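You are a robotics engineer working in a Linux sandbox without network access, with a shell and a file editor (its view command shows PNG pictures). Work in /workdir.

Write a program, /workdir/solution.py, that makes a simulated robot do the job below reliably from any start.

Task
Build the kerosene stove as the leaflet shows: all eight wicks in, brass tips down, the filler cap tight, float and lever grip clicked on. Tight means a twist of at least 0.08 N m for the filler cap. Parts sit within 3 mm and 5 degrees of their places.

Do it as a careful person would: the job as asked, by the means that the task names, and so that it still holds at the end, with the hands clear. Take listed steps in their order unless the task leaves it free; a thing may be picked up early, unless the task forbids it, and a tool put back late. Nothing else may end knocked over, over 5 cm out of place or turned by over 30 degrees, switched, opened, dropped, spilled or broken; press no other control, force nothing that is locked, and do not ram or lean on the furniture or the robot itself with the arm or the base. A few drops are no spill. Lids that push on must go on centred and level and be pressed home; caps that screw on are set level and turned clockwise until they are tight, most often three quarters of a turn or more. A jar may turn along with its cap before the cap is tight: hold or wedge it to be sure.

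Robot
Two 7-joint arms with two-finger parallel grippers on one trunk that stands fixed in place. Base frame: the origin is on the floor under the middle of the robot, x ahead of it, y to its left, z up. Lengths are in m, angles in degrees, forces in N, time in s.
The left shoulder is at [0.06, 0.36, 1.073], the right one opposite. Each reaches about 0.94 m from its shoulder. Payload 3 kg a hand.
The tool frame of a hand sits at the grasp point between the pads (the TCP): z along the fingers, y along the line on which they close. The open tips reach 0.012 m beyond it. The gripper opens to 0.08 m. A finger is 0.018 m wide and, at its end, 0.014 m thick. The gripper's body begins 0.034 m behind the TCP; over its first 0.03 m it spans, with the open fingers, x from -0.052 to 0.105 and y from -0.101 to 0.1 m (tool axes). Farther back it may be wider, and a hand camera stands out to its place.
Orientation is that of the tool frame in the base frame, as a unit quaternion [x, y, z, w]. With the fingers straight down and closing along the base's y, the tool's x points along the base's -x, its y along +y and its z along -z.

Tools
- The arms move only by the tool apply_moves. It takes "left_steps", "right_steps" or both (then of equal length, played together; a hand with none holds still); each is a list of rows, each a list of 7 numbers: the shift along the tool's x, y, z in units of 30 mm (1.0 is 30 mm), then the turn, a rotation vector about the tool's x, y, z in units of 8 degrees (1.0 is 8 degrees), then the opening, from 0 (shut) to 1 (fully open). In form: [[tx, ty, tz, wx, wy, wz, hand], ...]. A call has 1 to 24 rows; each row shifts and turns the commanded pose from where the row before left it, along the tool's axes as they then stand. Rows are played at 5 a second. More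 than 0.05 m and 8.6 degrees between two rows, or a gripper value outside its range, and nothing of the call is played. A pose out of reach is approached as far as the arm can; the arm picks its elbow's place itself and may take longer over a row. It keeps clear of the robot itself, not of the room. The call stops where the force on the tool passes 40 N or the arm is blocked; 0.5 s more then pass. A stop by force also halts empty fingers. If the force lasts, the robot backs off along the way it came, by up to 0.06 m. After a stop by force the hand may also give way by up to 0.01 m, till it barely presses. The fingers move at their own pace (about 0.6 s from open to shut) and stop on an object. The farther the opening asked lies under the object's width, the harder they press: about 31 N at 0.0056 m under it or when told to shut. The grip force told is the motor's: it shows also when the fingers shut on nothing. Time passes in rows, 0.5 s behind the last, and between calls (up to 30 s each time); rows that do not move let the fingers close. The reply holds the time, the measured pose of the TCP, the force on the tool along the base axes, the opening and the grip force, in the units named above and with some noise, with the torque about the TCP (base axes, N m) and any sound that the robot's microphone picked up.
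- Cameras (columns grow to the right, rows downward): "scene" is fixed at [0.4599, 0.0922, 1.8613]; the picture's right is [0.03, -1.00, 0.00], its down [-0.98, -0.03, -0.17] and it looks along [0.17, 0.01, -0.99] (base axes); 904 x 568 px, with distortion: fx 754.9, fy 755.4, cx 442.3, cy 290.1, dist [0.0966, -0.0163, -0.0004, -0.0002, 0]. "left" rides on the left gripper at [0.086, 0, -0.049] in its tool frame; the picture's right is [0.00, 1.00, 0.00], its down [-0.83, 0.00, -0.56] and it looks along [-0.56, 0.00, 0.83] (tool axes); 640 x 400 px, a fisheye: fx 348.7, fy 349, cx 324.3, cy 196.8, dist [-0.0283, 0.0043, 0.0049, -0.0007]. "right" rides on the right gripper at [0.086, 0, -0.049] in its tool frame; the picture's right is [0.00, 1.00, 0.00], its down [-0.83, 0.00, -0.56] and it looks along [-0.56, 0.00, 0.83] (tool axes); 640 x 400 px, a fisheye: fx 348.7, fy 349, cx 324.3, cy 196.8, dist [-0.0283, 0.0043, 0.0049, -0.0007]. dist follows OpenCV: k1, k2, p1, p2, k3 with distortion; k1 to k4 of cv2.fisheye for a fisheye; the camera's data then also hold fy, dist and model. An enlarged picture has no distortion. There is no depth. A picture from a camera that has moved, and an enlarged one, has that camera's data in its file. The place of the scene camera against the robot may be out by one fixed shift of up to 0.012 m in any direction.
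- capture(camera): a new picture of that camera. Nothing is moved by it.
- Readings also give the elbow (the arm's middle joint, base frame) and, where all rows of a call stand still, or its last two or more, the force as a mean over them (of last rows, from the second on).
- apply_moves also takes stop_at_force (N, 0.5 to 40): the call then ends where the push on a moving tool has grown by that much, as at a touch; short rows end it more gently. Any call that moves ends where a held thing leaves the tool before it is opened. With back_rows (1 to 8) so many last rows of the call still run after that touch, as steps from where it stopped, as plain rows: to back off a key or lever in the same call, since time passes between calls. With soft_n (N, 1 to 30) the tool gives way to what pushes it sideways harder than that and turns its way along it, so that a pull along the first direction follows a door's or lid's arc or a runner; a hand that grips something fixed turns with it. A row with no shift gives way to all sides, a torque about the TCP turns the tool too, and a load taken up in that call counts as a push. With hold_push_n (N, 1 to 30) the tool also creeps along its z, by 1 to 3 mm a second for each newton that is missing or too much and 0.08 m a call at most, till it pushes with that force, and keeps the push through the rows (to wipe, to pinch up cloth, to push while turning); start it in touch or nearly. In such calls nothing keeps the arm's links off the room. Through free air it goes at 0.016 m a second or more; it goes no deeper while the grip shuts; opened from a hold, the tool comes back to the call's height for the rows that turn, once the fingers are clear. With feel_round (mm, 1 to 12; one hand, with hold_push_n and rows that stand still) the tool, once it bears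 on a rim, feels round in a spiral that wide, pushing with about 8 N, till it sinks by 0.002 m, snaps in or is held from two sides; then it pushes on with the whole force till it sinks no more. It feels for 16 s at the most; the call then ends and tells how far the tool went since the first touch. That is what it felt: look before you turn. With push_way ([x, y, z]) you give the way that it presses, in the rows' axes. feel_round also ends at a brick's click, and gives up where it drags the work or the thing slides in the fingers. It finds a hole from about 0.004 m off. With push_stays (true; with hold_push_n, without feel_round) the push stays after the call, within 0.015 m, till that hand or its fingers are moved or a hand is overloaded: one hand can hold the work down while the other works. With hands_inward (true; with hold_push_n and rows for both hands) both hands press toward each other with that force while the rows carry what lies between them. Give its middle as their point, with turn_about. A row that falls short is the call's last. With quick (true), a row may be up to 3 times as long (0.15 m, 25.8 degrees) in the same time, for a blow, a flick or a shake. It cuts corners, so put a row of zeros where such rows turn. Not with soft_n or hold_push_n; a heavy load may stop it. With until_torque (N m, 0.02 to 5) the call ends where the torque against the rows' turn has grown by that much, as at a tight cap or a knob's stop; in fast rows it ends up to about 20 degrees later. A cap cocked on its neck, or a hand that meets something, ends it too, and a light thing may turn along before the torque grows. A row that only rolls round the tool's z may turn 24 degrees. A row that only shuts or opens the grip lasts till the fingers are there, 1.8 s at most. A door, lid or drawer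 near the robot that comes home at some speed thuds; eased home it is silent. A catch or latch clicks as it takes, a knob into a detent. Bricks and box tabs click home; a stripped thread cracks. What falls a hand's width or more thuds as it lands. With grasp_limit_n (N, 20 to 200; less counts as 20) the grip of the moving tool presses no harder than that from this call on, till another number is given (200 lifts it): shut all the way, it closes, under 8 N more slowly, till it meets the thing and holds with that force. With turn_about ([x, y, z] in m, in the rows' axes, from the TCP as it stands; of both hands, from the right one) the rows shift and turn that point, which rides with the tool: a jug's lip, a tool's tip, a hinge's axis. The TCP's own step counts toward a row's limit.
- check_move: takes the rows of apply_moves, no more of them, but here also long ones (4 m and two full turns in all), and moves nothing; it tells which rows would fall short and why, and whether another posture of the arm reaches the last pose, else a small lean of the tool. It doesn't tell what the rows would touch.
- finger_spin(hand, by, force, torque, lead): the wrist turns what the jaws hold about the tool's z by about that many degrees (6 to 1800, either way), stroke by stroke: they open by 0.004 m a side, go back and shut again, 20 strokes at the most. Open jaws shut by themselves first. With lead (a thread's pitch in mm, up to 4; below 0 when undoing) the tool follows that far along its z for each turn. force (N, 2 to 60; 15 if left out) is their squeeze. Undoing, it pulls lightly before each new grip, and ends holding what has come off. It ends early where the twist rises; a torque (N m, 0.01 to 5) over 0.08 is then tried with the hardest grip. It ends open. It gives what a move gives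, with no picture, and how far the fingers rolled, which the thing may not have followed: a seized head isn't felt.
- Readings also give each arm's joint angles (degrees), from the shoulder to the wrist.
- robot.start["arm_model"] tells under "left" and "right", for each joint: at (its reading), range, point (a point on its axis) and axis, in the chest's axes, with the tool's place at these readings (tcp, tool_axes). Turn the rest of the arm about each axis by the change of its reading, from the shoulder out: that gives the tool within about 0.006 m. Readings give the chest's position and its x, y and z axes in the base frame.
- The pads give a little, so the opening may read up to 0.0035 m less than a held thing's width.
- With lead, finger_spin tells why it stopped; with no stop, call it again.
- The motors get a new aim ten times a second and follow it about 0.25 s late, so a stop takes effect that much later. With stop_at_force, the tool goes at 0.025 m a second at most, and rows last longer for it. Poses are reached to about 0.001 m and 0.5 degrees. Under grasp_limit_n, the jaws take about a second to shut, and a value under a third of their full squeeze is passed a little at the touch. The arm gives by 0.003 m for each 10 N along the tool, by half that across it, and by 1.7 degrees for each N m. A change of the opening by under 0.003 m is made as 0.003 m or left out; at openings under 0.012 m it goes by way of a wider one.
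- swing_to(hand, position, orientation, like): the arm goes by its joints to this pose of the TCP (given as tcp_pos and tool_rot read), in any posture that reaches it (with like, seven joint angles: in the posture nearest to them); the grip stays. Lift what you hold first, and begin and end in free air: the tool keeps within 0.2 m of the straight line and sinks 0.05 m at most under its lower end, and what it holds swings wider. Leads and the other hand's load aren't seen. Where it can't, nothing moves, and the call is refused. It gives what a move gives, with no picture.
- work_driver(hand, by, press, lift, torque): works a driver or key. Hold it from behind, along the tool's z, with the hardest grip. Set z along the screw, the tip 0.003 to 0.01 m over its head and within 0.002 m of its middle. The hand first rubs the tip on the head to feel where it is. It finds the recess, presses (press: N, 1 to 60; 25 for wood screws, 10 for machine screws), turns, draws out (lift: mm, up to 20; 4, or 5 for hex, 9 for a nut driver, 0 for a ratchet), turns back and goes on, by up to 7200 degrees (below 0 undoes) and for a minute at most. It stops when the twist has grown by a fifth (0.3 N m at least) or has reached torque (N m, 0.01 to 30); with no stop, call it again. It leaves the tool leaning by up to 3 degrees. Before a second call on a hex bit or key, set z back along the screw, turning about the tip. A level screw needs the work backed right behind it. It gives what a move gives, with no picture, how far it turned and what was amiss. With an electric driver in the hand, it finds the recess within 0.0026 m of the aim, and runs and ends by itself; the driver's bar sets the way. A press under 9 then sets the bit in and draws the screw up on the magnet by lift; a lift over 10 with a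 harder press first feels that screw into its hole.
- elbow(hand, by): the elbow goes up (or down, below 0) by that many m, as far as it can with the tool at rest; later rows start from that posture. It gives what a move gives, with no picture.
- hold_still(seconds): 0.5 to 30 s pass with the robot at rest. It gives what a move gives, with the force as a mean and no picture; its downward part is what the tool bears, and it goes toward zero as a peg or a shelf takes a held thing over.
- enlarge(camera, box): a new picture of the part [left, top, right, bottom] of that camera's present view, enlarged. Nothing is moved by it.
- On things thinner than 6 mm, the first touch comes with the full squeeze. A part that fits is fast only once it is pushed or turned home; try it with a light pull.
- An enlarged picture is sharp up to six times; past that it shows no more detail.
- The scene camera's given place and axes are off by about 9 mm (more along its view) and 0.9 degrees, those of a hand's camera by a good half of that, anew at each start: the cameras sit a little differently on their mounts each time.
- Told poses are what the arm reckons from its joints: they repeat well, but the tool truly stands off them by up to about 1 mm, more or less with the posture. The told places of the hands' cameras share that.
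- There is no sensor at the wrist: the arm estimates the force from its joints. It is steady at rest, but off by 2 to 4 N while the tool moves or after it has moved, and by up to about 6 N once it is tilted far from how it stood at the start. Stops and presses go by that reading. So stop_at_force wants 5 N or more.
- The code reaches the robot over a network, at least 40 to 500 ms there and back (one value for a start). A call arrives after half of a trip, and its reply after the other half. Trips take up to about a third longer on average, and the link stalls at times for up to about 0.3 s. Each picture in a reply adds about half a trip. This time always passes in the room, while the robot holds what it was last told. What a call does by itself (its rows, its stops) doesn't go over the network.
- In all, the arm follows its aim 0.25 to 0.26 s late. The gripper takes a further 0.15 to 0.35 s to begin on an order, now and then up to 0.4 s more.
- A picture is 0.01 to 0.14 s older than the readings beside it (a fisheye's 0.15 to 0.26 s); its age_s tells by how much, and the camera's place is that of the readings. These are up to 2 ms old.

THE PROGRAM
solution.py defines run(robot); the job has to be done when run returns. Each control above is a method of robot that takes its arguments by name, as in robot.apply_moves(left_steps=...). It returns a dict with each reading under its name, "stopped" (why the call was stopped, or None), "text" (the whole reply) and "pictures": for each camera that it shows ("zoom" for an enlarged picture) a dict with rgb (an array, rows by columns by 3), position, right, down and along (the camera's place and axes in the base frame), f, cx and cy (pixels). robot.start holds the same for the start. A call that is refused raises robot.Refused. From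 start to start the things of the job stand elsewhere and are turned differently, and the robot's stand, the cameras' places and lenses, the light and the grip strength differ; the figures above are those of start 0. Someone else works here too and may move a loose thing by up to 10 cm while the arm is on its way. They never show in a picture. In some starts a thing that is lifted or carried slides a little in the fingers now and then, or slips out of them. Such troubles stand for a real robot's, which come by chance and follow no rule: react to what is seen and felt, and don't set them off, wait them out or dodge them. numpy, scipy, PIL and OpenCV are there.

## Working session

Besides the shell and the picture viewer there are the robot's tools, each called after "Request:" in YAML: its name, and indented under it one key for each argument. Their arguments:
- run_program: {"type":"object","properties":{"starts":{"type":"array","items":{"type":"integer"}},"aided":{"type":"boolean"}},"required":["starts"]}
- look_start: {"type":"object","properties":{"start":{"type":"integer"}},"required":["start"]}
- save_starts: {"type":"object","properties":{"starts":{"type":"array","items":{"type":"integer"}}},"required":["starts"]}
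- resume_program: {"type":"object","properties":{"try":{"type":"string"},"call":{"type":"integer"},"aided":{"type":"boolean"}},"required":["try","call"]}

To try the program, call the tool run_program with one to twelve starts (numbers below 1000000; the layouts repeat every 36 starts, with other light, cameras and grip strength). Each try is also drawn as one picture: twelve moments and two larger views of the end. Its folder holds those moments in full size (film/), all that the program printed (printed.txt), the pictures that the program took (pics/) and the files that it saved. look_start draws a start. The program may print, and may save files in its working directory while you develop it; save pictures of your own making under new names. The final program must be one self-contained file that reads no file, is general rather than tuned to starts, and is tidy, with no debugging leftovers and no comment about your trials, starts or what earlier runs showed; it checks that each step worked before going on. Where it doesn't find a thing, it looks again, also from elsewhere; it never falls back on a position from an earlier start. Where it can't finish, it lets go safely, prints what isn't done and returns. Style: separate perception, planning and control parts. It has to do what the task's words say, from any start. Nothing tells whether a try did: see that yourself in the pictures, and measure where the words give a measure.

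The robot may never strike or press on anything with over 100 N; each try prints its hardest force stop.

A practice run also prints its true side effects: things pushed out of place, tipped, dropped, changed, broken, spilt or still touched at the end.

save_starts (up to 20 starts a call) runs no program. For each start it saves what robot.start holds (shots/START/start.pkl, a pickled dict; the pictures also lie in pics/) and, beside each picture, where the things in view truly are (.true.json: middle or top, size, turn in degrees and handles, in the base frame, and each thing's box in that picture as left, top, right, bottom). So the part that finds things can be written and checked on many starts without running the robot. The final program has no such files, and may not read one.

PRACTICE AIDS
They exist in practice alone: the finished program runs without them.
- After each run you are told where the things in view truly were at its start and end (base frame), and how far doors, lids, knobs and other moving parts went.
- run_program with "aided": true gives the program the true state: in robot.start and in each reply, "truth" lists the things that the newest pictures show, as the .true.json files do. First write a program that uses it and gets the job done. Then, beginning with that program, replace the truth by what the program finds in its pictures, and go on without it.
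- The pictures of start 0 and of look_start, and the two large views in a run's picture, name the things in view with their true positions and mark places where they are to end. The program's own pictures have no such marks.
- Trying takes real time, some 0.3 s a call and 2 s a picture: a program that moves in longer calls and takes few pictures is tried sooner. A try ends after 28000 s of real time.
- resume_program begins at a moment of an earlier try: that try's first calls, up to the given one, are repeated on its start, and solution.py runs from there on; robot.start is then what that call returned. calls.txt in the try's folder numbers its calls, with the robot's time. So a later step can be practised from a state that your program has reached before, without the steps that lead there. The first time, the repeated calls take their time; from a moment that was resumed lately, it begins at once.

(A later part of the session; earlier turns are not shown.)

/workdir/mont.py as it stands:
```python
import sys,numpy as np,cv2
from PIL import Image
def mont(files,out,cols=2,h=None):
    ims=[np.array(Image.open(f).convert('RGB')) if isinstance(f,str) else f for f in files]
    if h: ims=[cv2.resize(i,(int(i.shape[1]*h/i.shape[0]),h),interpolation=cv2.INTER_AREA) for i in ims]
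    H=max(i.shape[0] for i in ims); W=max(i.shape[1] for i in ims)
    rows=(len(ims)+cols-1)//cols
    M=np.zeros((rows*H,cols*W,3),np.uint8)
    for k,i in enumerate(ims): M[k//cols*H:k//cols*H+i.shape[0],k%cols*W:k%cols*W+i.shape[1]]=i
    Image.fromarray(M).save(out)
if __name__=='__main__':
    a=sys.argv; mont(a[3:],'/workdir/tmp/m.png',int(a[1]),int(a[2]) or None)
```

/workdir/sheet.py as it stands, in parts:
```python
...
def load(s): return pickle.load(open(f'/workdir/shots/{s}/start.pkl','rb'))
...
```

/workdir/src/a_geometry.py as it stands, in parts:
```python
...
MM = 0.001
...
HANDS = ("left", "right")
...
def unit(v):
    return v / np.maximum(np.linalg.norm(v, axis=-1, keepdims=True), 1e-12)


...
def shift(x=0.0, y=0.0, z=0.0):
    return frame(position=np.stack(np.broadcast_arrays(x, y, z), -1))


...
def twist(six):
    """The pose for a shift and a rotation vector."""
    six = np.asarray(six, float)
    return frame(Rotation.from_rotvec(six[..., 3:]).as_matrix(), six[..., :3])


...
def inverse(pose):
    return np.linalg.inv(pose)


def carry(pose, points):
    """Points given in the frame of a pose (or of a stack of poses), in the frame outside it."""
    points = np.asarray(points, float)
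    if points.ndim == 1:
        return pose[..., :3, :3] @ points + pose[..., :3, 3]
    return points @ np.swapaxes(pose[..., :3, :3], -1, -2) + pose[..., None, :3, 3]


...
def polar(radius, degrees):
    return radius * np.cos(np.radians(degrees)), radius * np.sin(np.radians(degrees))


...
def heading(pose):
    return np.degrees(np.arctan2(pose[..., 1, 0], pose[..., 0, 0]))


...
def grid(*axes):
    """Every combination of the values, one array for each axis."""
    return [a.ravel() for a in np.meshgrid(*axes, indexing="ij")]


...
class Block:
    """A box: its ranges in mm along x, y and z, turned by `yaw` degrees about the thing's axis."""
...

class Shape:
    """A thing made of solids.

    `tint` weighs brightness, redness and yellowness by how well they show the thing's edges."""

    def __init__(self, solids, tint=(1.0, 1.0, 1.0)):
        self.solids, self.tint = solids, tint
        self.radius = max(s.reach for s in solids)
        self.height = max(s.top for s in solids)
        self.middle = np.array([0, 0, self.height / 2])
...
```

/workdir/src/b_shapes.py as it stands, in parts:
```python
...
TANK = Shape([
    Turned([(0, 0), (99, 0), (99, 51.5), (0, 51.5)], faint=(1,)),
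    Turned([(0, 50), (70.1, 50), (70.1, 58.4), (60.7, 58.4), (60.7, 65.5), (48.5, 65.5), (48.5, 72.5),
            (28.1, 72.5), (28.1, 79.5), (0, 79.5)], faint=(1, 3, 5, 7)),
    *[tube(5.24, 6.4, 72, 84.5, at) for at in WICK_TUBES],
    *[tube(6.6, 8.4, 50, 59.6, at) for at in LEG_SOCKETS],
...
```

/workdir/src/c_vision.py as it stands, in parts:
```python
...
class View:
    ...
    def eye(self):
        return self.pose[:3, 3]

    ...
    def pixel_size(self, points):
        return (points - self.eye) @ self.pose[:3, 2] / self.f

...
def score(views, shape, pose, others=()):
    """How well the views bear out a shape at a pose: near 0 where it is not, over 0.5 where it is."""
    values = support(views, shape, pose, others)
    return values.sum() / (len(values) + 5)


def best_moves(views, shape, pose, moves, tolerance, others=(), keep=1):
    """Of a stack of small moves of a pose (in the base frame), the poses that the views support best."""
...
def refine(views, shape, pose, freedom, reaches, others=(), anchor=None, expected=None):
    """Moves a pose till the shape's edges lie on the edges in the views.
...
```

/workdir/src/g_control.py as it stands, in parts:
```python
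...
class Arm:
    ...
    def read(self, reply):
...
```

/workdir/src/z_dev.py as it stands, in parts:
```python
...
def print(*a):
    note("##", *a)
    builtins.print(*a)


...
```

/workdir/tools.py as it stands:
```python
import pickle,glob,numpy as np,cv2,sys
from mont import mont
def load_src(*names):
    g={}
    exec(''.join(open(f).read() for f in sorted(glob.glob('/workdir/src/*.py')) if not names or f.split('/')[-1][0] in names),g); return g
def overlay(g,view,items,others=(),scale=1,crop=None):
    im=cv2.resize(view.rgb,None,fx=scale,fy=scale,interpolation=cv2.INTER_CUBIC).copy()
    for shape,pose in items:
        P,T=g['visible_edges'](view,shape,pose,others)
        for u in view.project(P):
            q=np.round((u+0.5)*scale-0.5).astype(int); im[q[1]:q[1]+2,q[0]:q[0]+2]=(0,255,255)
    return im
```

```bash
cd /workdir && cat >> tools.py <<'E'
def keep(g,run):
    K=pickle.load(open(f'/workdir/runs/{run}/keep.pkl','rb')); out={}
    def unpack(v,hand):
        if isinstance(v,dict):
            return g['View'](v,K[hand,'mount'][0],[(g['fingers'](v['width']),v['tool']),(g['PALM'],v['tool'])])
        if isinstance(v,tuple): return tuple(unpack(a,hand) for a in v)
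        return v
    return {k:unpack(v,k[0] if isinstance(k,tuple) else 'right') for k,v in K.items()}
def six(p):
    from scipy.spatial.transform import Rotation
    return np.round(np.r_[p[:3,3]*1e3,np.degrees(Rotation.from_matrix(p[:3,:3]).as_rotvec())],2).tolist()
RUNS={2:'011_start2',13:'011_start13',10:'010_start10',33:'010_start33'}
E
python3 - <<'E'
from tools import *
g=load_src('a','b','c','d')
K=keep(g,RUNS[2]); print(list(K))
ims=[v.rgb for k,v in K.items() if k[1]=='survey']+[K['leaflet'].rgb,K['overview'].rgb]
mont(ims,'tmp/m.png',4,480)
ims=[v[0].rgb for k,v in K.items() if k[1]=='fingers']
mont(ims,'tmp/m1.png',4,440)
E
```

```text
['overview', ('right', 'tank', 1), ('right', 'fingers', 1, 0.08), ('right', 'fingers', 1, 0.03), ('right', 'tank', 2), ('right', 'tank', 3), ('right', 'fingers', 3, 0.08), ('right', 'fingers', 3, 0.03), ('right', 'tank', 4), ('right', 'mount'), ('right', 'survey', 0, -0.24), ('right', 'survey', 0, 0), ('right', 'survey', 0, 0.24), ('right', 'survey', 1, 0), ('right', 'survey', 1, 0.24), 'leaflet', ('left', 'tank', 1), ('left', 'fingers', 1, 0.08), ('left', 'fingers', 1, 0.03), ('left', 'tank', 2), ('left', 'tank', 3), ('left', 'fingers', 3, 0.08), ('left', 'fingers', 3, 0.03), ('left', 'tank', 4), ('left', 'mount'), ('left', 'survey', 0, -0.24), ('left', 'survey', 0, 0), ('left', 'survey', 0, 0.24), ('left', 'survey', 1, -0.24), ('left', 'survey', 1, 0)]
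```

View /workdir/tmp/m.png

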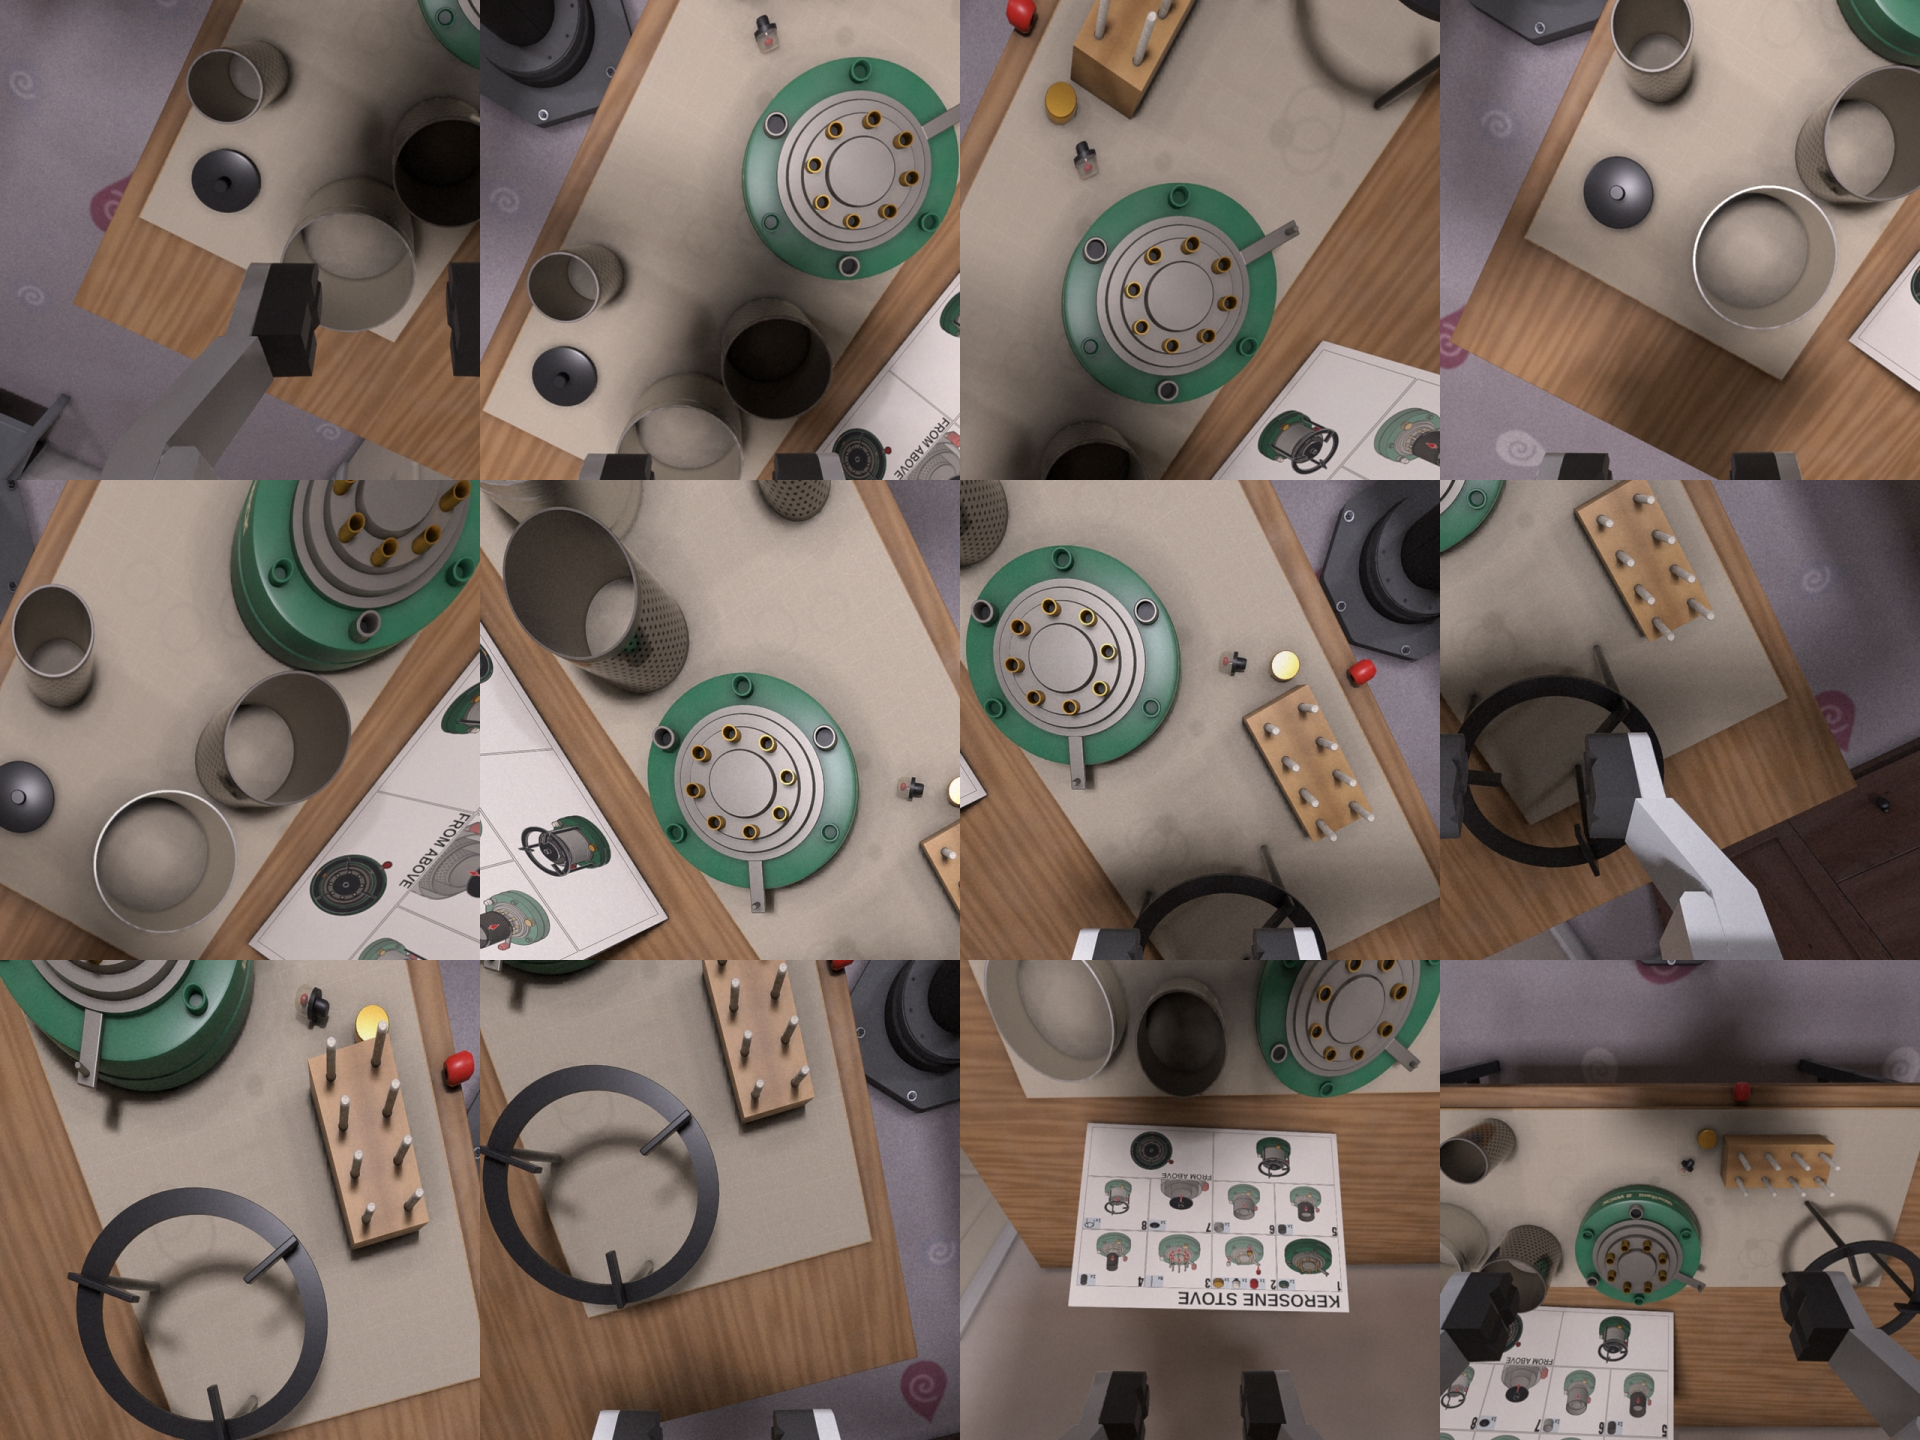

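View /workdir/tmp/m1.png

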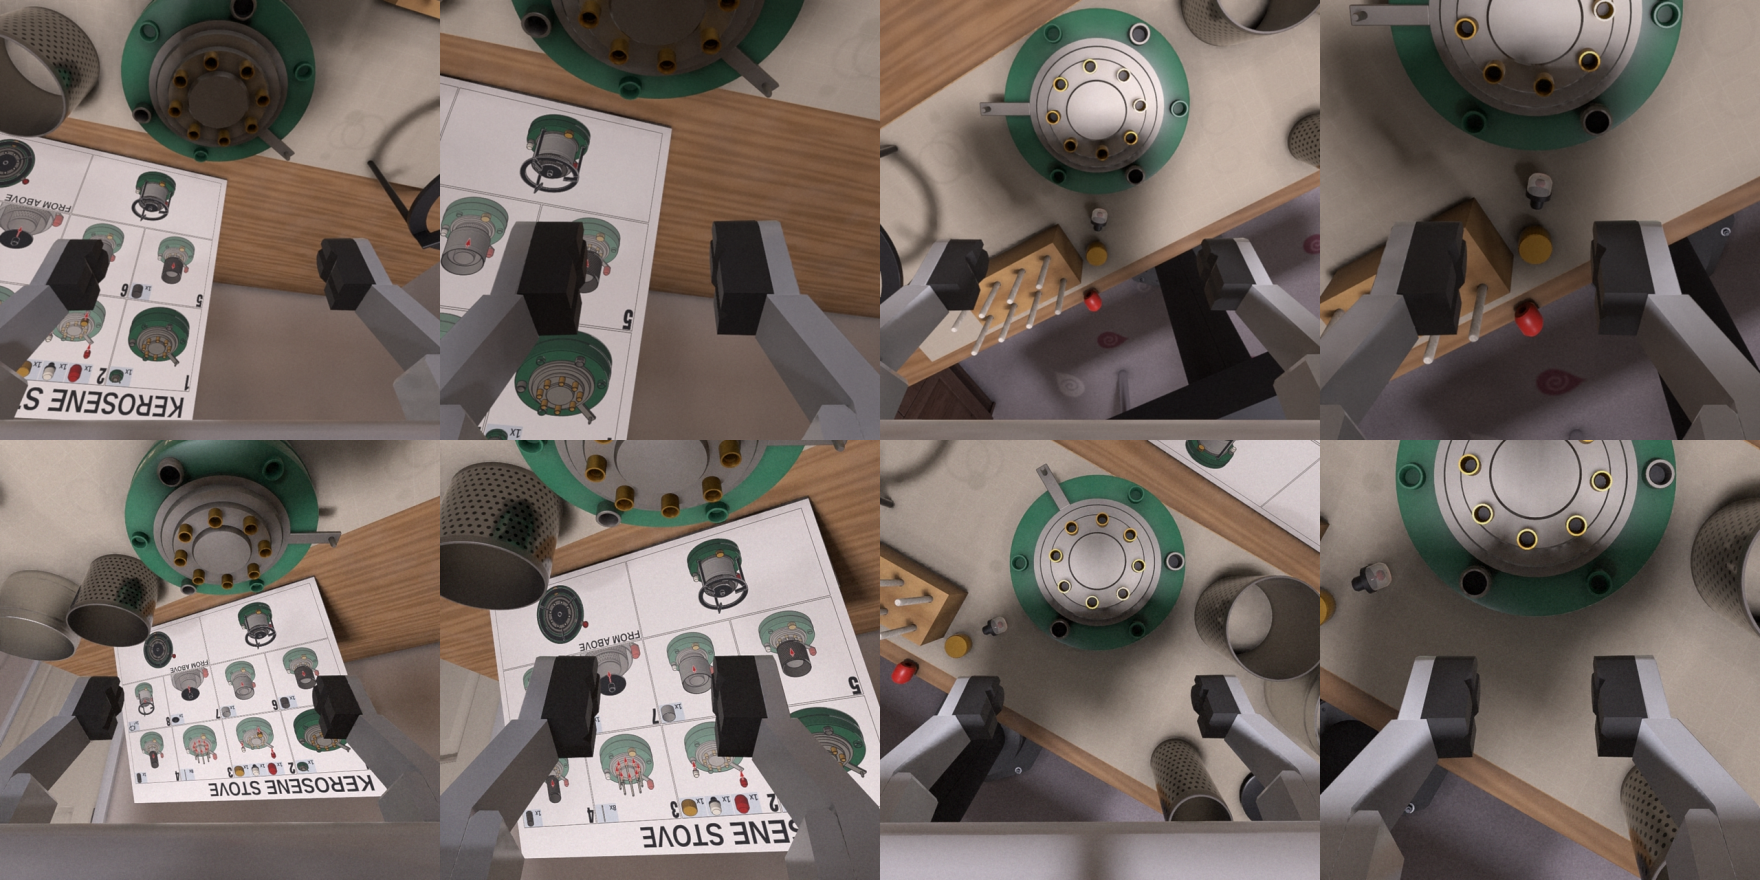

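```bash
cd /workdir && cat >> tools.py <<'E'
def fit_dims(g,make,dims,cases,freedom,rounds=(1.5,1,.7,.5,.4),hold=()):
    """cases: list of [views, pose, extra]; make(dims, extra)->Shape; coordinate search on dims, refitting poses."""
    dims=dict(dims); MM=.001
    for reach in rounds:
        for c in cases: c[1]=g['refine'](c[0],make(dims,c[2]),c[1],freedom,[reach,reach],others=c[3] if len(c)>3 else ())
        for k in dims:
            if k in hold: continue
            best=None
            for d in np.linspace(-1,1,9)*reach:
                q=dict(dims); q[k]+=d; s=0
                for c in cases:
                    sh=make(q,c[2])
                    for v in c[0]:
                        pts,tg=g['visible_edges'](v,sh,c[1],c[3] if len(c)>3 else ())
                        if len(pts)<5: continue
                        nr,w=g['nearest_edges'](v,sh.tint,pts,tg,reach*MM*.6); m=np.sum((pts-v.eye)*nr,1)
                        s+=np.mean(w*np.exp(-(m/max(reach*MM*.3,.5*np.median(v.pixel_size(pts))))**2))
                s-=1e-3*abs(d)
                if best is None or s>best[0]: best=(s,q)
            dims=best[1]
    return {k:round(float(v),2) for k,v in dims.items()}
E
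cat > m6.py <<'E'
from tools import *
g=load_src('a','b','c','d'); globals().update(g)
def make(d,w):
    h=w/MM/2
    return Shape([Block((d['xb'],d['xf']),(s*(h+d['i']),s*(h+d['o'])),(d['zb'],d['zf'])) for s in (-1,1)],tint=(1,.3,.3))
cases=[];out=[]
for s,r in RUNS.items():
    K=keep(g,r)
    for k,e in K.items():
        if k[1]=='fingers' and k[2]==1:
            v,T,w=e; v.hidden_by=[]; cases.append([[v],T,w,(),T,s,k])
d=dict(xb=-8.7,xf=8.7,i=0,o=9.7,zb=-6.5,zf=12)
for c in cases:
    a,b,e=grid(*[np.arange(-3,3.1,.4)]*3)
    c[1]=best_moves(c[0],make(d,c[2]),c[1],shift(a*MM,b*MM,e*MM),.2*MM)[0]
d=fit_dims(g,make,d,cases,[3,3,3,.1,.1,.1],rounds=(1,.6,.4,.3),hold=('xf','zf'))
print(d)
for c in cases:
    print(c[5],c[6],six(inverse(c[4])@c[1]),round(c[2]*1e3,2),round(score(c[0],make(d,c[2]),c[1]),2))
mont([overlay(g,c[0][0],[(make(d,c[2]),c[1])],scale=2)[500:1100] for c in cases[0:4]],'tmp/m.png',2,0)
E
python3 m6.py
```

```text
{'xb': -8.62, 'xf': 8.7, 'i': 0.15, 'o': 9.7, 'zb': -6.5, 'zf': 12.0}
2 ('right', 'fingers', 1, 0.08) [0.58, -0.15, 0.67, 0.03, -0.0, -0.03] 80.0 0.46
2 ('right', 'fingers', 1, 0.03) [0.07, -0.29, 0.88, 0.03, -0.04, -0.03] 29.7 0.56
2 ('left', 'fingers', 1, 0.08) [-0.63, -0.16, 0.64, 0.0, -0.0, -0.0] 80.0 0.45
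2 ('left', 'fingers', 1, 0.03) [-1.0, -0.21, 0.82, 0.0, -0.02, -0.01] 29.5 0.53
13 ('right', 'fingers', 1, 0.08) [1.03, -0.02, 1.13, -0.12, 0.0, 0.07] 80.0 0.51
13 ('right', 'fingers', 1, 0.03) [0.08, 0.12, 1.37, -0.07, -0.02, 0.06] 30.1 0.53
13 ('left', 'fingers', 1, 0.08) [-0.39, 0.18, 0.05, -0.05, -0.0, 0.04] 80.0 0.41
13 ('left', 'fingers', 1, 0.03) [-1.03, 0.19, 0.49, -0.01, -0.04, 0.01] 30.1 0.55
10 ('right', 'fingers', 1, 0.08) [-1.23, 0.42, 1.12, 0.01, -0.0, -0.01] 80.0 0.52
10 ('right', 'fingers', 1, 0.03) [-1.73, 0.47, 1.36, 0.02, -0.05, 0.0] 30.0 0.51
10 ('left', 'fingers', 1, 0.08) [0.12, -0.24, 0.91, -0.03, -0.01, 0.02] 80.0 0.45
10 ('left', 'fingers', 1, 0.03) [-0.08, -0.2, 1.03, -0.06, -0.04, 0.01] 30.2 0.55
33 ('right', 'fingers', 1, 0.08) [-0.29, -1.08, 1.31, 0.01, -0.01, -0.0] 79.9 0.47
33 ('right', 'fingers', 1, 0.03) [-0.55, -0.84, 1.74, 0.01, -0.04, 0.02] 29.5 0.52
33 ('left', 'fingers', 1, 0.08) [0.01, 0.08, -1.07, 0.04, -0.01, -0.02] 79.9 0.42
33 ('left', 'fingers', 1, 0.03) [-0.53, 0.09, -0.88, 0.02, -0.02, -0.01] 30.2 0.55
```

View /workdir/tmp/m.png

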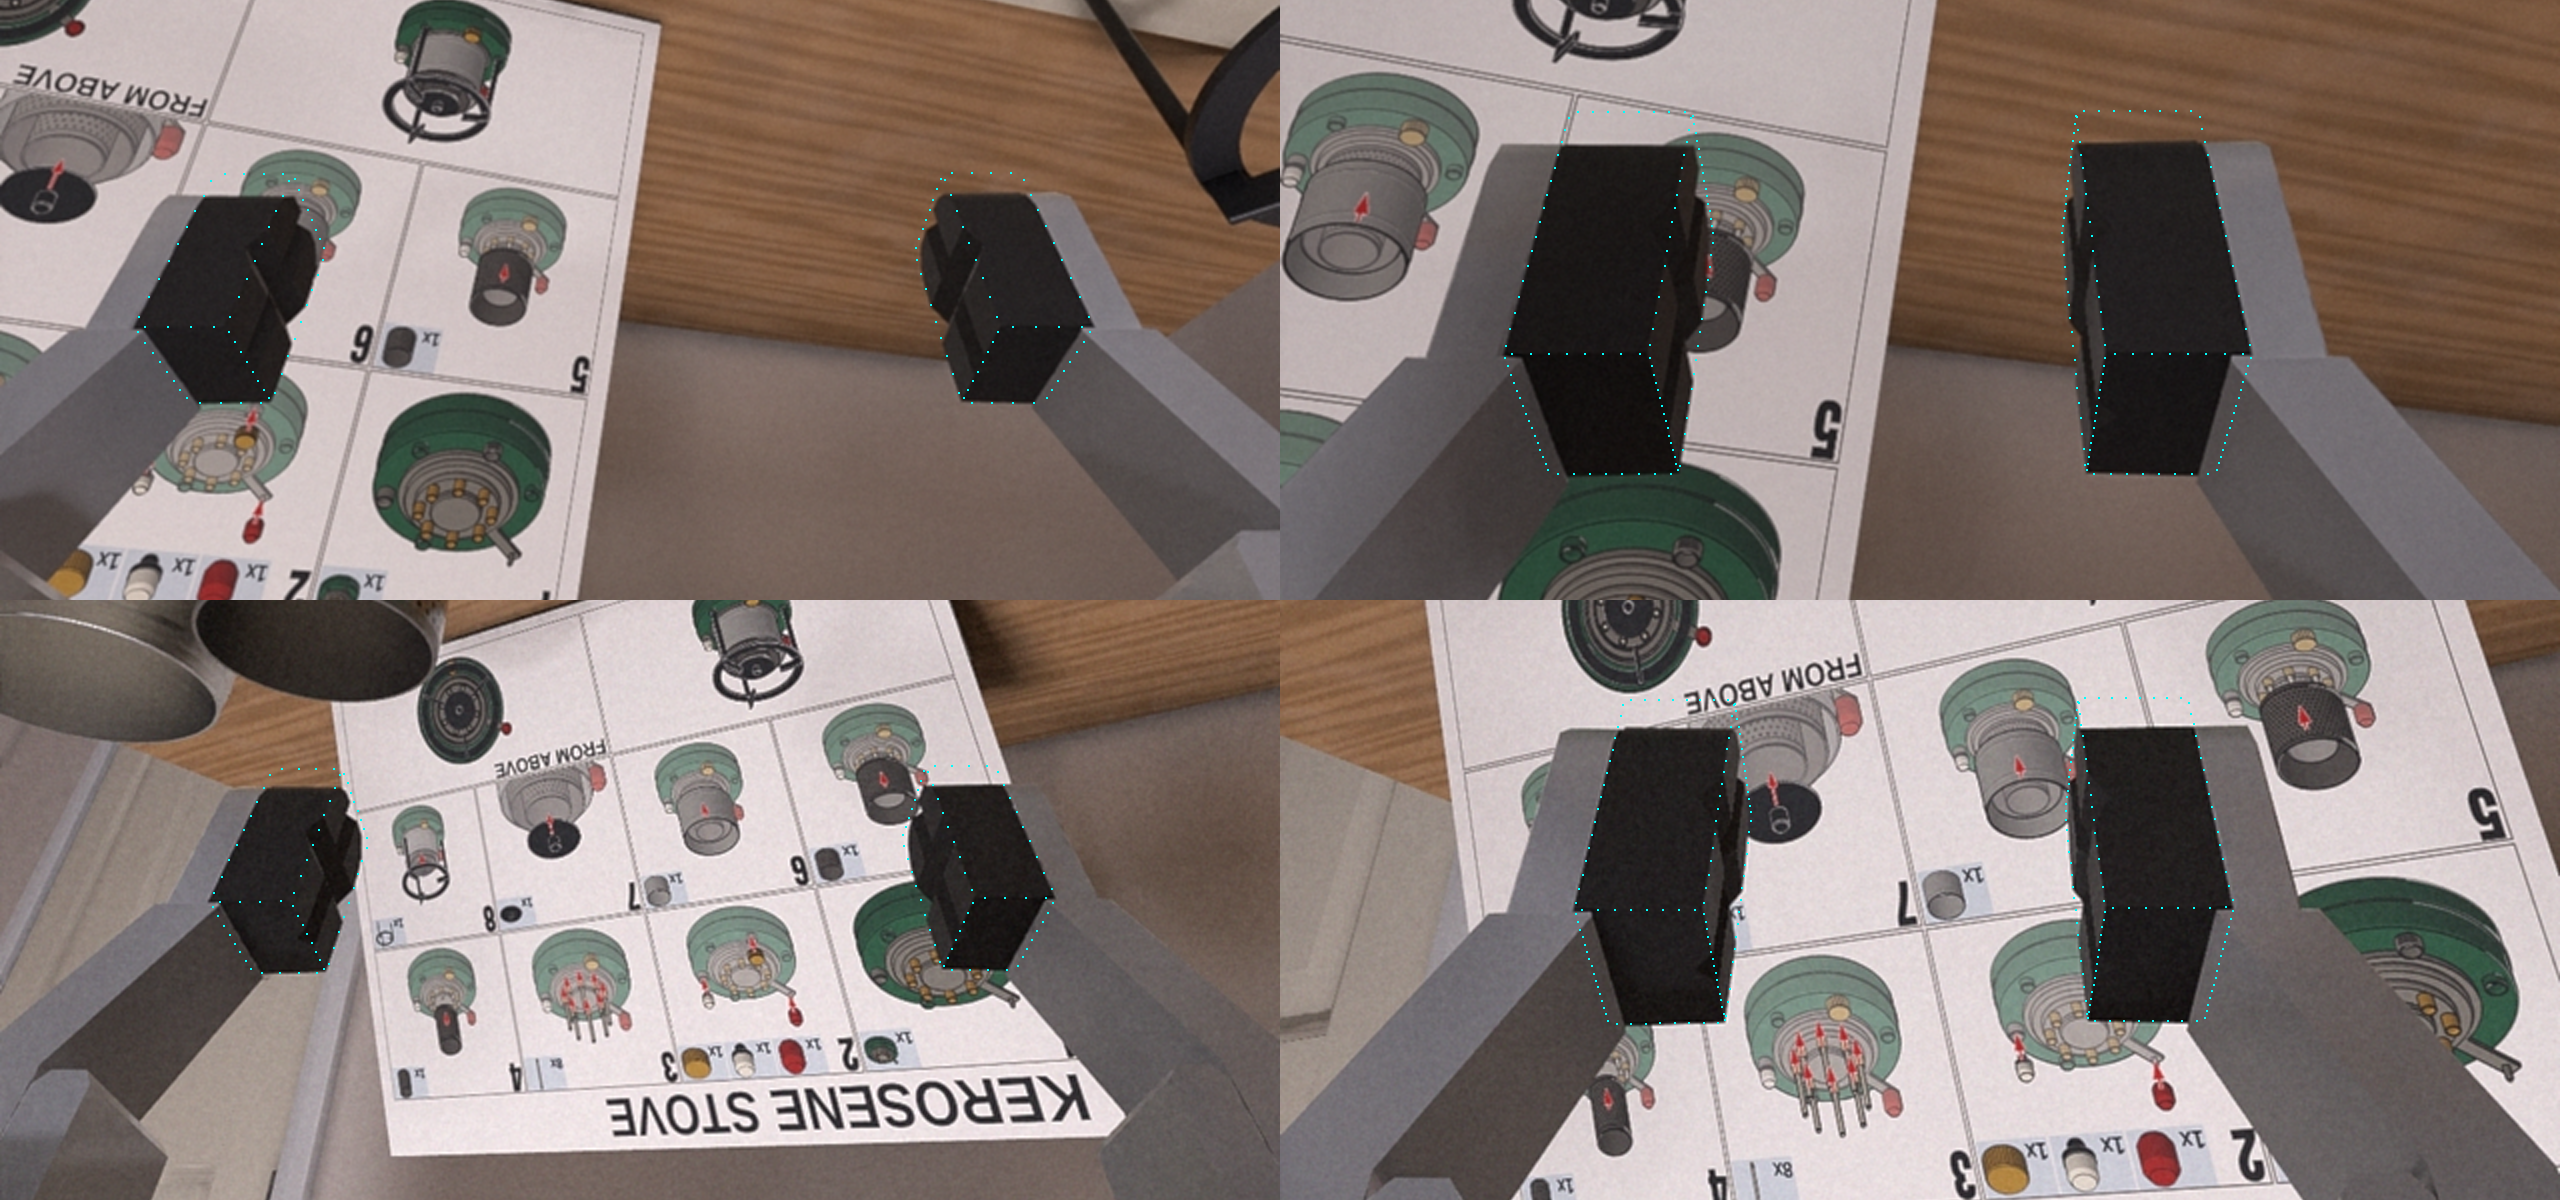

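```bash
cd /workdir && python3 - <<'E'
s=open('src/a_geometry.py').read()
s=s.replace('''class Shape:
''','''class Wire:
    """A straight edge between two points (mm) that hides nothing."""

    def __init__(self, start, end):
        self.ends = np.array([start, end], float) * MM
        self.reach, self.top = np.hypot(*self.ends[:, :2].T).max(), self.ends[:, 2].max()

    def edges(self, eye, spacing):
        line = self.ends[1] - self.ends[0]
        count = int(np.linalg.norm(line) / spacing) + 1
        return self.ends[0] + np.outer((np.arange(count) + 0.5) / count, line), np.tile(unit(line), (count, 1))

    def hides(self, points, eye):
        return np.zeros(len(points), bool)


class Shape:
''')
open('src/a_geometry.py','w').write(s)
E
cat > m6.py <<'E'
from tools import *
g=load_src('a','b','c','d'); globals().update(g)
def make(d,w):
    L=[((8.7,40.8,d['zt']),(8.7,52.5,d['zt'])),((8.7,d['seam'],-5),(8.7,d['seam'],8)),((-8.7,40.8,d['zb']),(-8.7,47.5,d['zb'])),
       ((-8,d['back'],d['zb']),(7,d['back'],d['zb'])),((8.7,d['out'],-4),(8.7,d['out'],7)),((-8.7,d['in'],-5.5),(-8.7,d['in'],0)),((8.7,41,d['zc']),(8.7,47.5,d['zc']))]
    return Shape([Wire(*(np.array(l)*[1,s,1])) for l in L for s in (-1,1)],tint=(1,.3,.3))
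cases=[];KS={}
for s,r in RUNS.items():
    K=KS[s]=keep(g,r)
    for k,e in K.items():
        if k[1]=='fingers' and k[3]==.08:
            v,T,w=e; v.hidden_by=[]; cases.append([[v],T,w,(),T,s,k])
d={'zt':9.5,'seam':49.7,'zb':-6.0,'back':48.3,'out':54.1,'in':40.15,'zc':-6}
for c in cases:
    a,b,e=grid(*[np.arange(-3,3.1,.4)]*3)
    c[1]=best_moves(c[0],make(d,c[2]),c[1],shift(a*MM,b*MM,e*MM),.2*MM)[0]
d=fit_dims(g,make,d,cases,[3,3,3,.1,.1,.1],rounds=(1,.6,.4,.3,.3),hold=('zb','in'))
print(d)
for c in cases:
    print(c[5],c[6],six(inverse(c[4])@c[1]),round(score(c[0],make(d,c[2]),c[1]),2))
mont([overlay(g,c[0][0],[(make(d,c[2]),c[1])],scale=2)[640:960] for c in cases[0:4]],'tmp/m.png',1,0)
# global fit
TR={2:(.74,-.08),13:(.64,-.03),10:(.69,-.03),33:(.54,-.13)}
marks = np.array([[*polar(0.06, a), 0.075] for a in range(0, 360, 90)])
obs=[];fo=[];cams=[(s,h) for s in RUNS for h in HANDS]
for s,h in cams:
    K=KS[s]
    for k,v in K.items():
        if k[:2]==(h,'tank'):
            p=refine([v],TANK,K[h,'mount'][1],(9,9,9,2,2,2),(2,1.5,1,1,.7)); obs.append((cams.index((s,h)),v.told,carry(inverse(v.pose)@p,marks),TR[s]))
for c in cases: fo.append((cams.index((c[5],c[6][0])),inverse(c[4])@c[0][0].told,inverse(c[0][0].pose)@c[1]))
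def res(x):
    M=twist(x[:48].reshape(8,6)); r=[]
    for i,told,seen,T in obs: r.append((carry(told@M[i],seen)-marks-[*T,x[48]]).ravel()/.0006/2)
    for i,told,seen in fo: r.append(((told@M[i]@seen)[:3,3]-x[49:52])/.00015)
    return np.concatenate(r)
f=least_squares(res,np.r_[np.zeros(48),.7506,0,0,0],x_scale='jac')
print('tank z',f.x[48],'pad offset',f.x[49:]*1e3); print(np.round(f.fun[:12*len(obs)].reshape(-1,4,3).mean(1)*1.2,1).T)
E
python3 m6.py
```

```text
{'zt': 9.35, 'seam': 49.5, 'zb': -6.0, 'back': 48.4, 'out': 54.45, 'in': 40.15, 'zc': -5.83}
2 ('right', 'fingers', 1, 0.08) [0.88, -0.12, -0.07, 0.1, 0.02, -0.06] 0.88
2 ('right', 'fingers', 3, 0.08) [-0.82, 0.76, -0.54, 0.04, 0.0, -0.03] 0.82
2 ('left', 'fingers', 1, 0.08) [-0.38, -0.14, -0.04, -0.02, 0.01, 0.0] 0.8
2 ('left', 'fingers', 3, 0.08) [0.1, 0.2, -0.05, -0.01, 0.01, 0.0] 0.86
13 ('right', 'fingers', 1, 0.08) [1.28, -0.0, 0.43, -0.17, 0.02, 0.11] 0.88
13 ('right', 'fingers', 3, 0.08) [-1.02, 0.73, -0.37, -0.1, 0.01, 0.07] 0.81
13 ('left', 'fingers', 1, 0.08) [-0.17, 0.16, -0.67, -0.05, 0.02, 0.02] 0.85
13 ('left', 'fingers', 3, 0.08) [0.46, 0.12, -0.75, -0.05, 0.0, 0.02] 0.84
10 ('right', 'fingers', 1, 0.08) [-0.96, 0.39, 0.33, 0.04, 0.02, -0.01] 0.87
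10 ('right', 'fingers', 3, 0.08) [0.31, -0.47, 0.63, 0.02, 0.02, -0.0] 0.86
10 ('left', 'fingers', 1, 0.08) [0.32, -0.22, 0.19, -0.07, 0.02, 0.04] 0.88
10 ('left', 'fingers', 3, 0.08) [-0.08, -0.36, 0.49, -0.07, 0.02, 0.03] 0.88
33 ('right', 'fingers', 1, 0.08) [-0.08, -1.09, 0.58, 0.03, 0.02, -0.01] 0.86
33 ('right', 'fingers', 3, 0.08) [0.29, 1.08, 1.1, -0.12, -0.0, 0.06] 0.77
33 ('left', 'fingers', 1, 0.08) [0.19, 0.07, -1.78, 0.07, 0.02, -0.06] 0.86
33 ('left', 'fingers', 3, 0.08) [0.24, -0.2, -2.08, -0.05, -0.0, 0.01] 0.81
tank z 0.7506373370960304 pad offset [0.04093126 0.19454578 0.18308791]
[[ 0.1 -0.1  0.4  0.4 -1.4 -1.4 -1.6 -1.6  0.1  0.1  0.2  0.2 -1.4 -1.3
  -1.2 -1.4 -0.3 -0.2 -0.1 -0.1 -0.1  1.4  0.7  0.7  1.4  0.4 -1.  -0.7
  -0.4  0.  -0.7  0.8  0.5  0.8  0.6  0.4]
 [ 0.4  0.6  0.7  0.4 -0.7 -0.  -0.3 -0.9  0.2  0.3  0.3  0.6 -0.2  0.1
   0.1 -0.4  0.1 -0.   0.1  0.1  0.3 -0.2 -0.6 -0.7 -0.6 -0.2  0.9  1.2
   1.3  1.2  1.3 -0.9 -0.7 -0.4 -0.3 -0.7]
 [ 0.9  0.8  1.1  1.5 -0.9 -0.4 -1.  -1.  -0.1  0.3  0.1  0.1 -0.2  0.3
  -0.1 -0.3 -0.1 -0.2 -0.2 -0.1  0.1  0.2  0.3 -0.1  0.4  0.1 -0.7 -0.4
  -0.6 -0.7 -0.5  0.4  0.2  0.2  0.2  0.5]]
```

View /workdir/tmp/m.png

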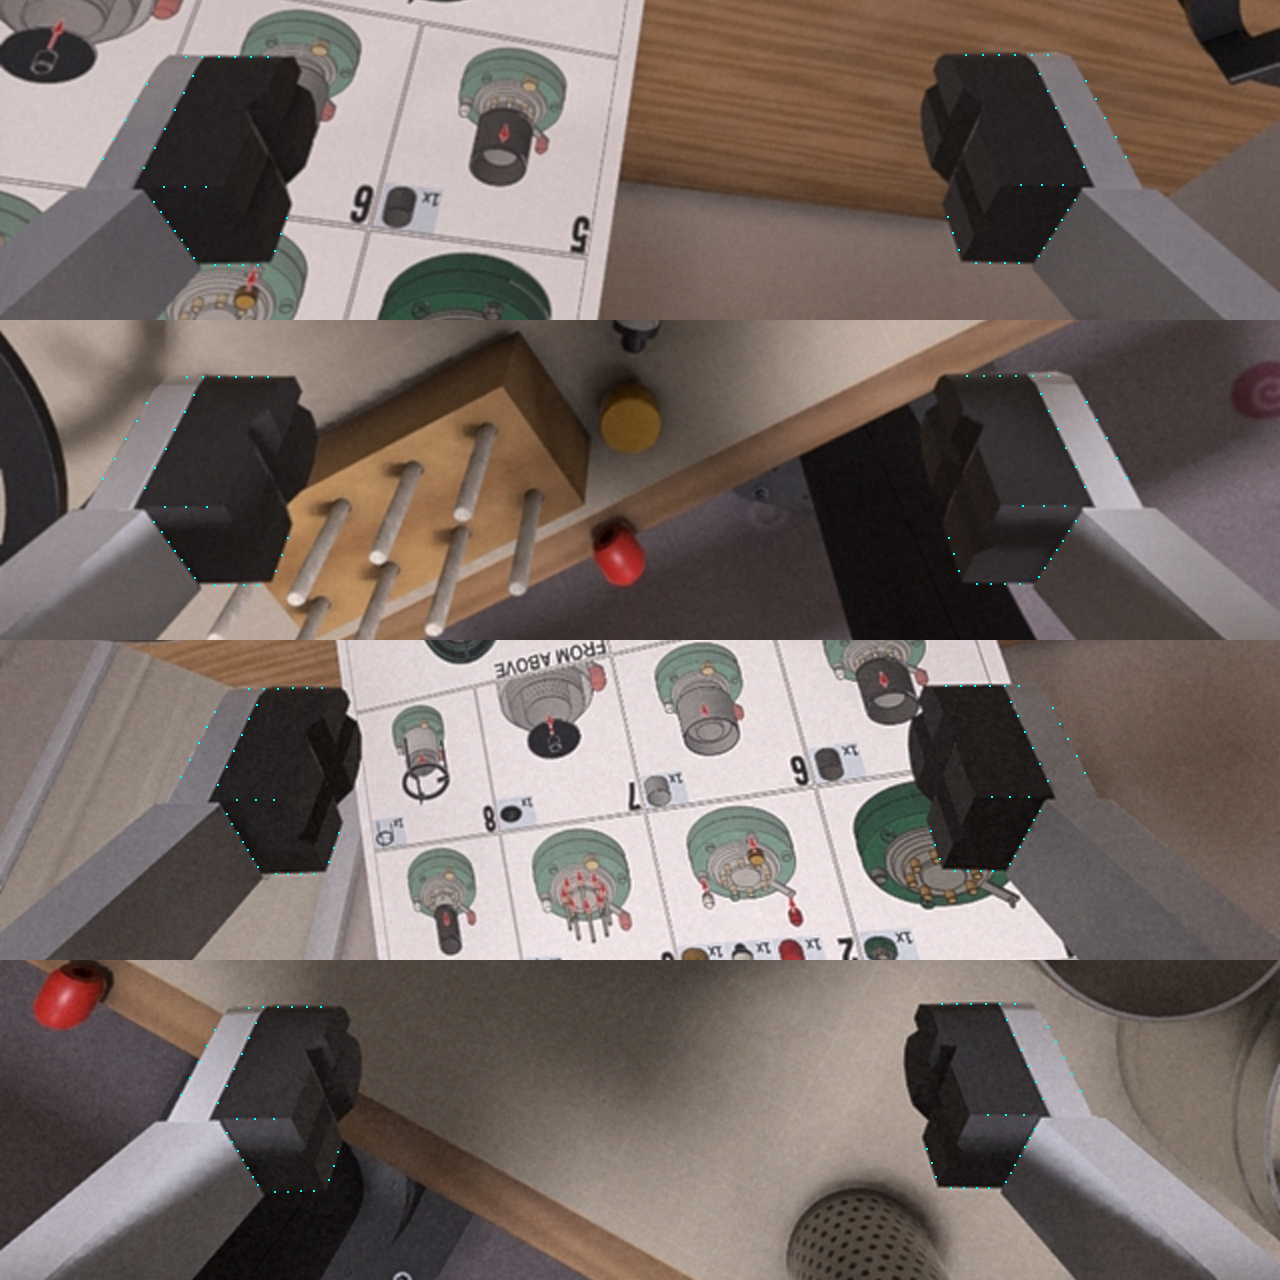

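```bash
cd /workdir && python3 - <<'E'
from tools import *
g=load_src('a','b','c','d'); globals().update(g)
for s in (2,33):
  K=keep(g,RUNS[s])
  for h in HANDS:
    rows=[]
    for k,v in K.items():
        if isinstance(k,tuple) and k[0]==h and k[1] in('tank','survey') and (k[1]=='tank' or k[3]==0):
            T=v.hidden_by[0][1]; rows.append((T,v.told)); print(s,k,six(inverse(T)@v.told),round(heading(T)))
    A=np.vstack([np.hstack([T[:3,:3],np.eye(3)]) for T,c in rows]); b=np.concatenate([(c-T)[:3,3] for T,c in rows])
    x=np.linalg.lstsq(A,b,rcond=None)[0]; print('  lens',x[:3]*1e3,'world shift',x[3:]*1e3,'res',np.abs(A@x-b).max()*1e3)
E
```

```text
2 ('left', 'tank', 1) [85.98, 0.14, -49.07, -26.77, -26.87, 87.16] 150
2 ('left', 'tank', 2) [85.7, 0.51, -49.45, -26.65, -26.78, 87.15] 90
2 ('left', 'tank', 3) [86.62, 0.27, -49.25, -26.81, -26.82, 87.07] 30
2 ('left', 'tank', 4) [85.38, -0.29, -49.34, -26.81, -26.73, 87.13] -150
2 ('left', 'survey', 0, 0) [86.1, -0.16, -49.4, -26.89, -26.78, 87.15] -120
2 ('left', 'survey', 1, 0) [86.32, -0.05, -49.51, -26.87, -26.73, 87.13] -105
  lens [ 86.02949677   0.09704276 -48.74794386] world shift [ 0.29101965 -0.03974676  0.67002504] res 0.34362320777961763
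2 ('right', 'tank', 1) [87.16, 0.1, -48.86, -26.78, -26.86, 87.13] -165
2 ('right', 'tank', 2) [85.59, 0.55, -49.06, -26.78, -26.8, 87.1] -45
2 ('right', 'tank', 3) [85.44, 0.64, -49.13, -26.89, -26.79, 87.05] -30
2 ('right', 'tank', 4) [86.41, -0.83, -48.75, -26.78, -26.91, 87.01] 120
2 ('right', 'survey', 0, 0) [86.21, -0.86, -49.09, -26.73, -26.85, 87.1] 120
2 ('right', 'survey', 1, 0) [86.51, -0.75, -48.76, -26.75, -26.8, 87.12] 120
  lens [ 8.61651470e+01 -4.43616028e-03 -4.91355229e+01] world shift [-0.85000642 -0.16738335 -0.23928044] res 0.21796009569872987
33 ('left', 'tank', 1) [86.04, 0.25, -49.36, -26.72, -26.81, 87.08] 135
33 ('left', 'tank', 2) [86.48, -0.2, -49.42, -26.9, -26.87, 87.11] 15
33 ('left', 'tank', 3) [86.28, -0.24, -49.69, -26.9, -26.79, 87.11] -15
33 ('left', 'tank', 4) [85.36, 0.06, -49.16, -26.72, -26.71, 87.08] -150
33 ('left', 'tank', 5) [85.68, 0.48, -49.65, -26.74, -26.77, 87.13] -135
33 ('left', 'survey', 0, 0) [85.88, 0.25, -49.73, -26.69, -26.75, 87.15] -135
33 ('left', 'survey', 1, 0) [86.06, 0.11, -49.41, -26.79, -26.74, 87.09] -135
  lens [ 8.59538834e+01  5.78077824e-02 -4.85965397e+01] world shift [0.12785204 0.31741989 0.91218575] res 0.2623169122422525
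33 ('right', 'tank', 1) [85.66, -0.97, -49.29, -26.64, -26.81, 87.13] -165
33 ('right', 'tank', 2) [86.78, 0.35, -48.74, -26.84, -26.77, 87.05] -45
33 ('right', 'tank', 3) [86.5, 0.32, -48.43, -26.95, -26.71, 87.09] -15
33 ('right', 'tank', 4) [85.83, 0.74, -48.67, -26.96, -26.8, 87.05] 45
33 ('right', 'tank', 5) [85.21, 0.16, -49.21, -26.66, -26.99, 87.05] 105
33 ('right', 'survey', 0, 0) [84.88, 0.38, -49.27, -26.7, -26.94, 87.18] 105
33 ('right', 'survey', 1, 0) [85.28, -0.19, -49.47, -26.8, -26.99, 87.05] 120
  lens [ 85.97516297  -0.08627761 -49.12189482] world shift [ 0.47690007 -0.76432542 -0.17823627] res 0.28966423795280527
```

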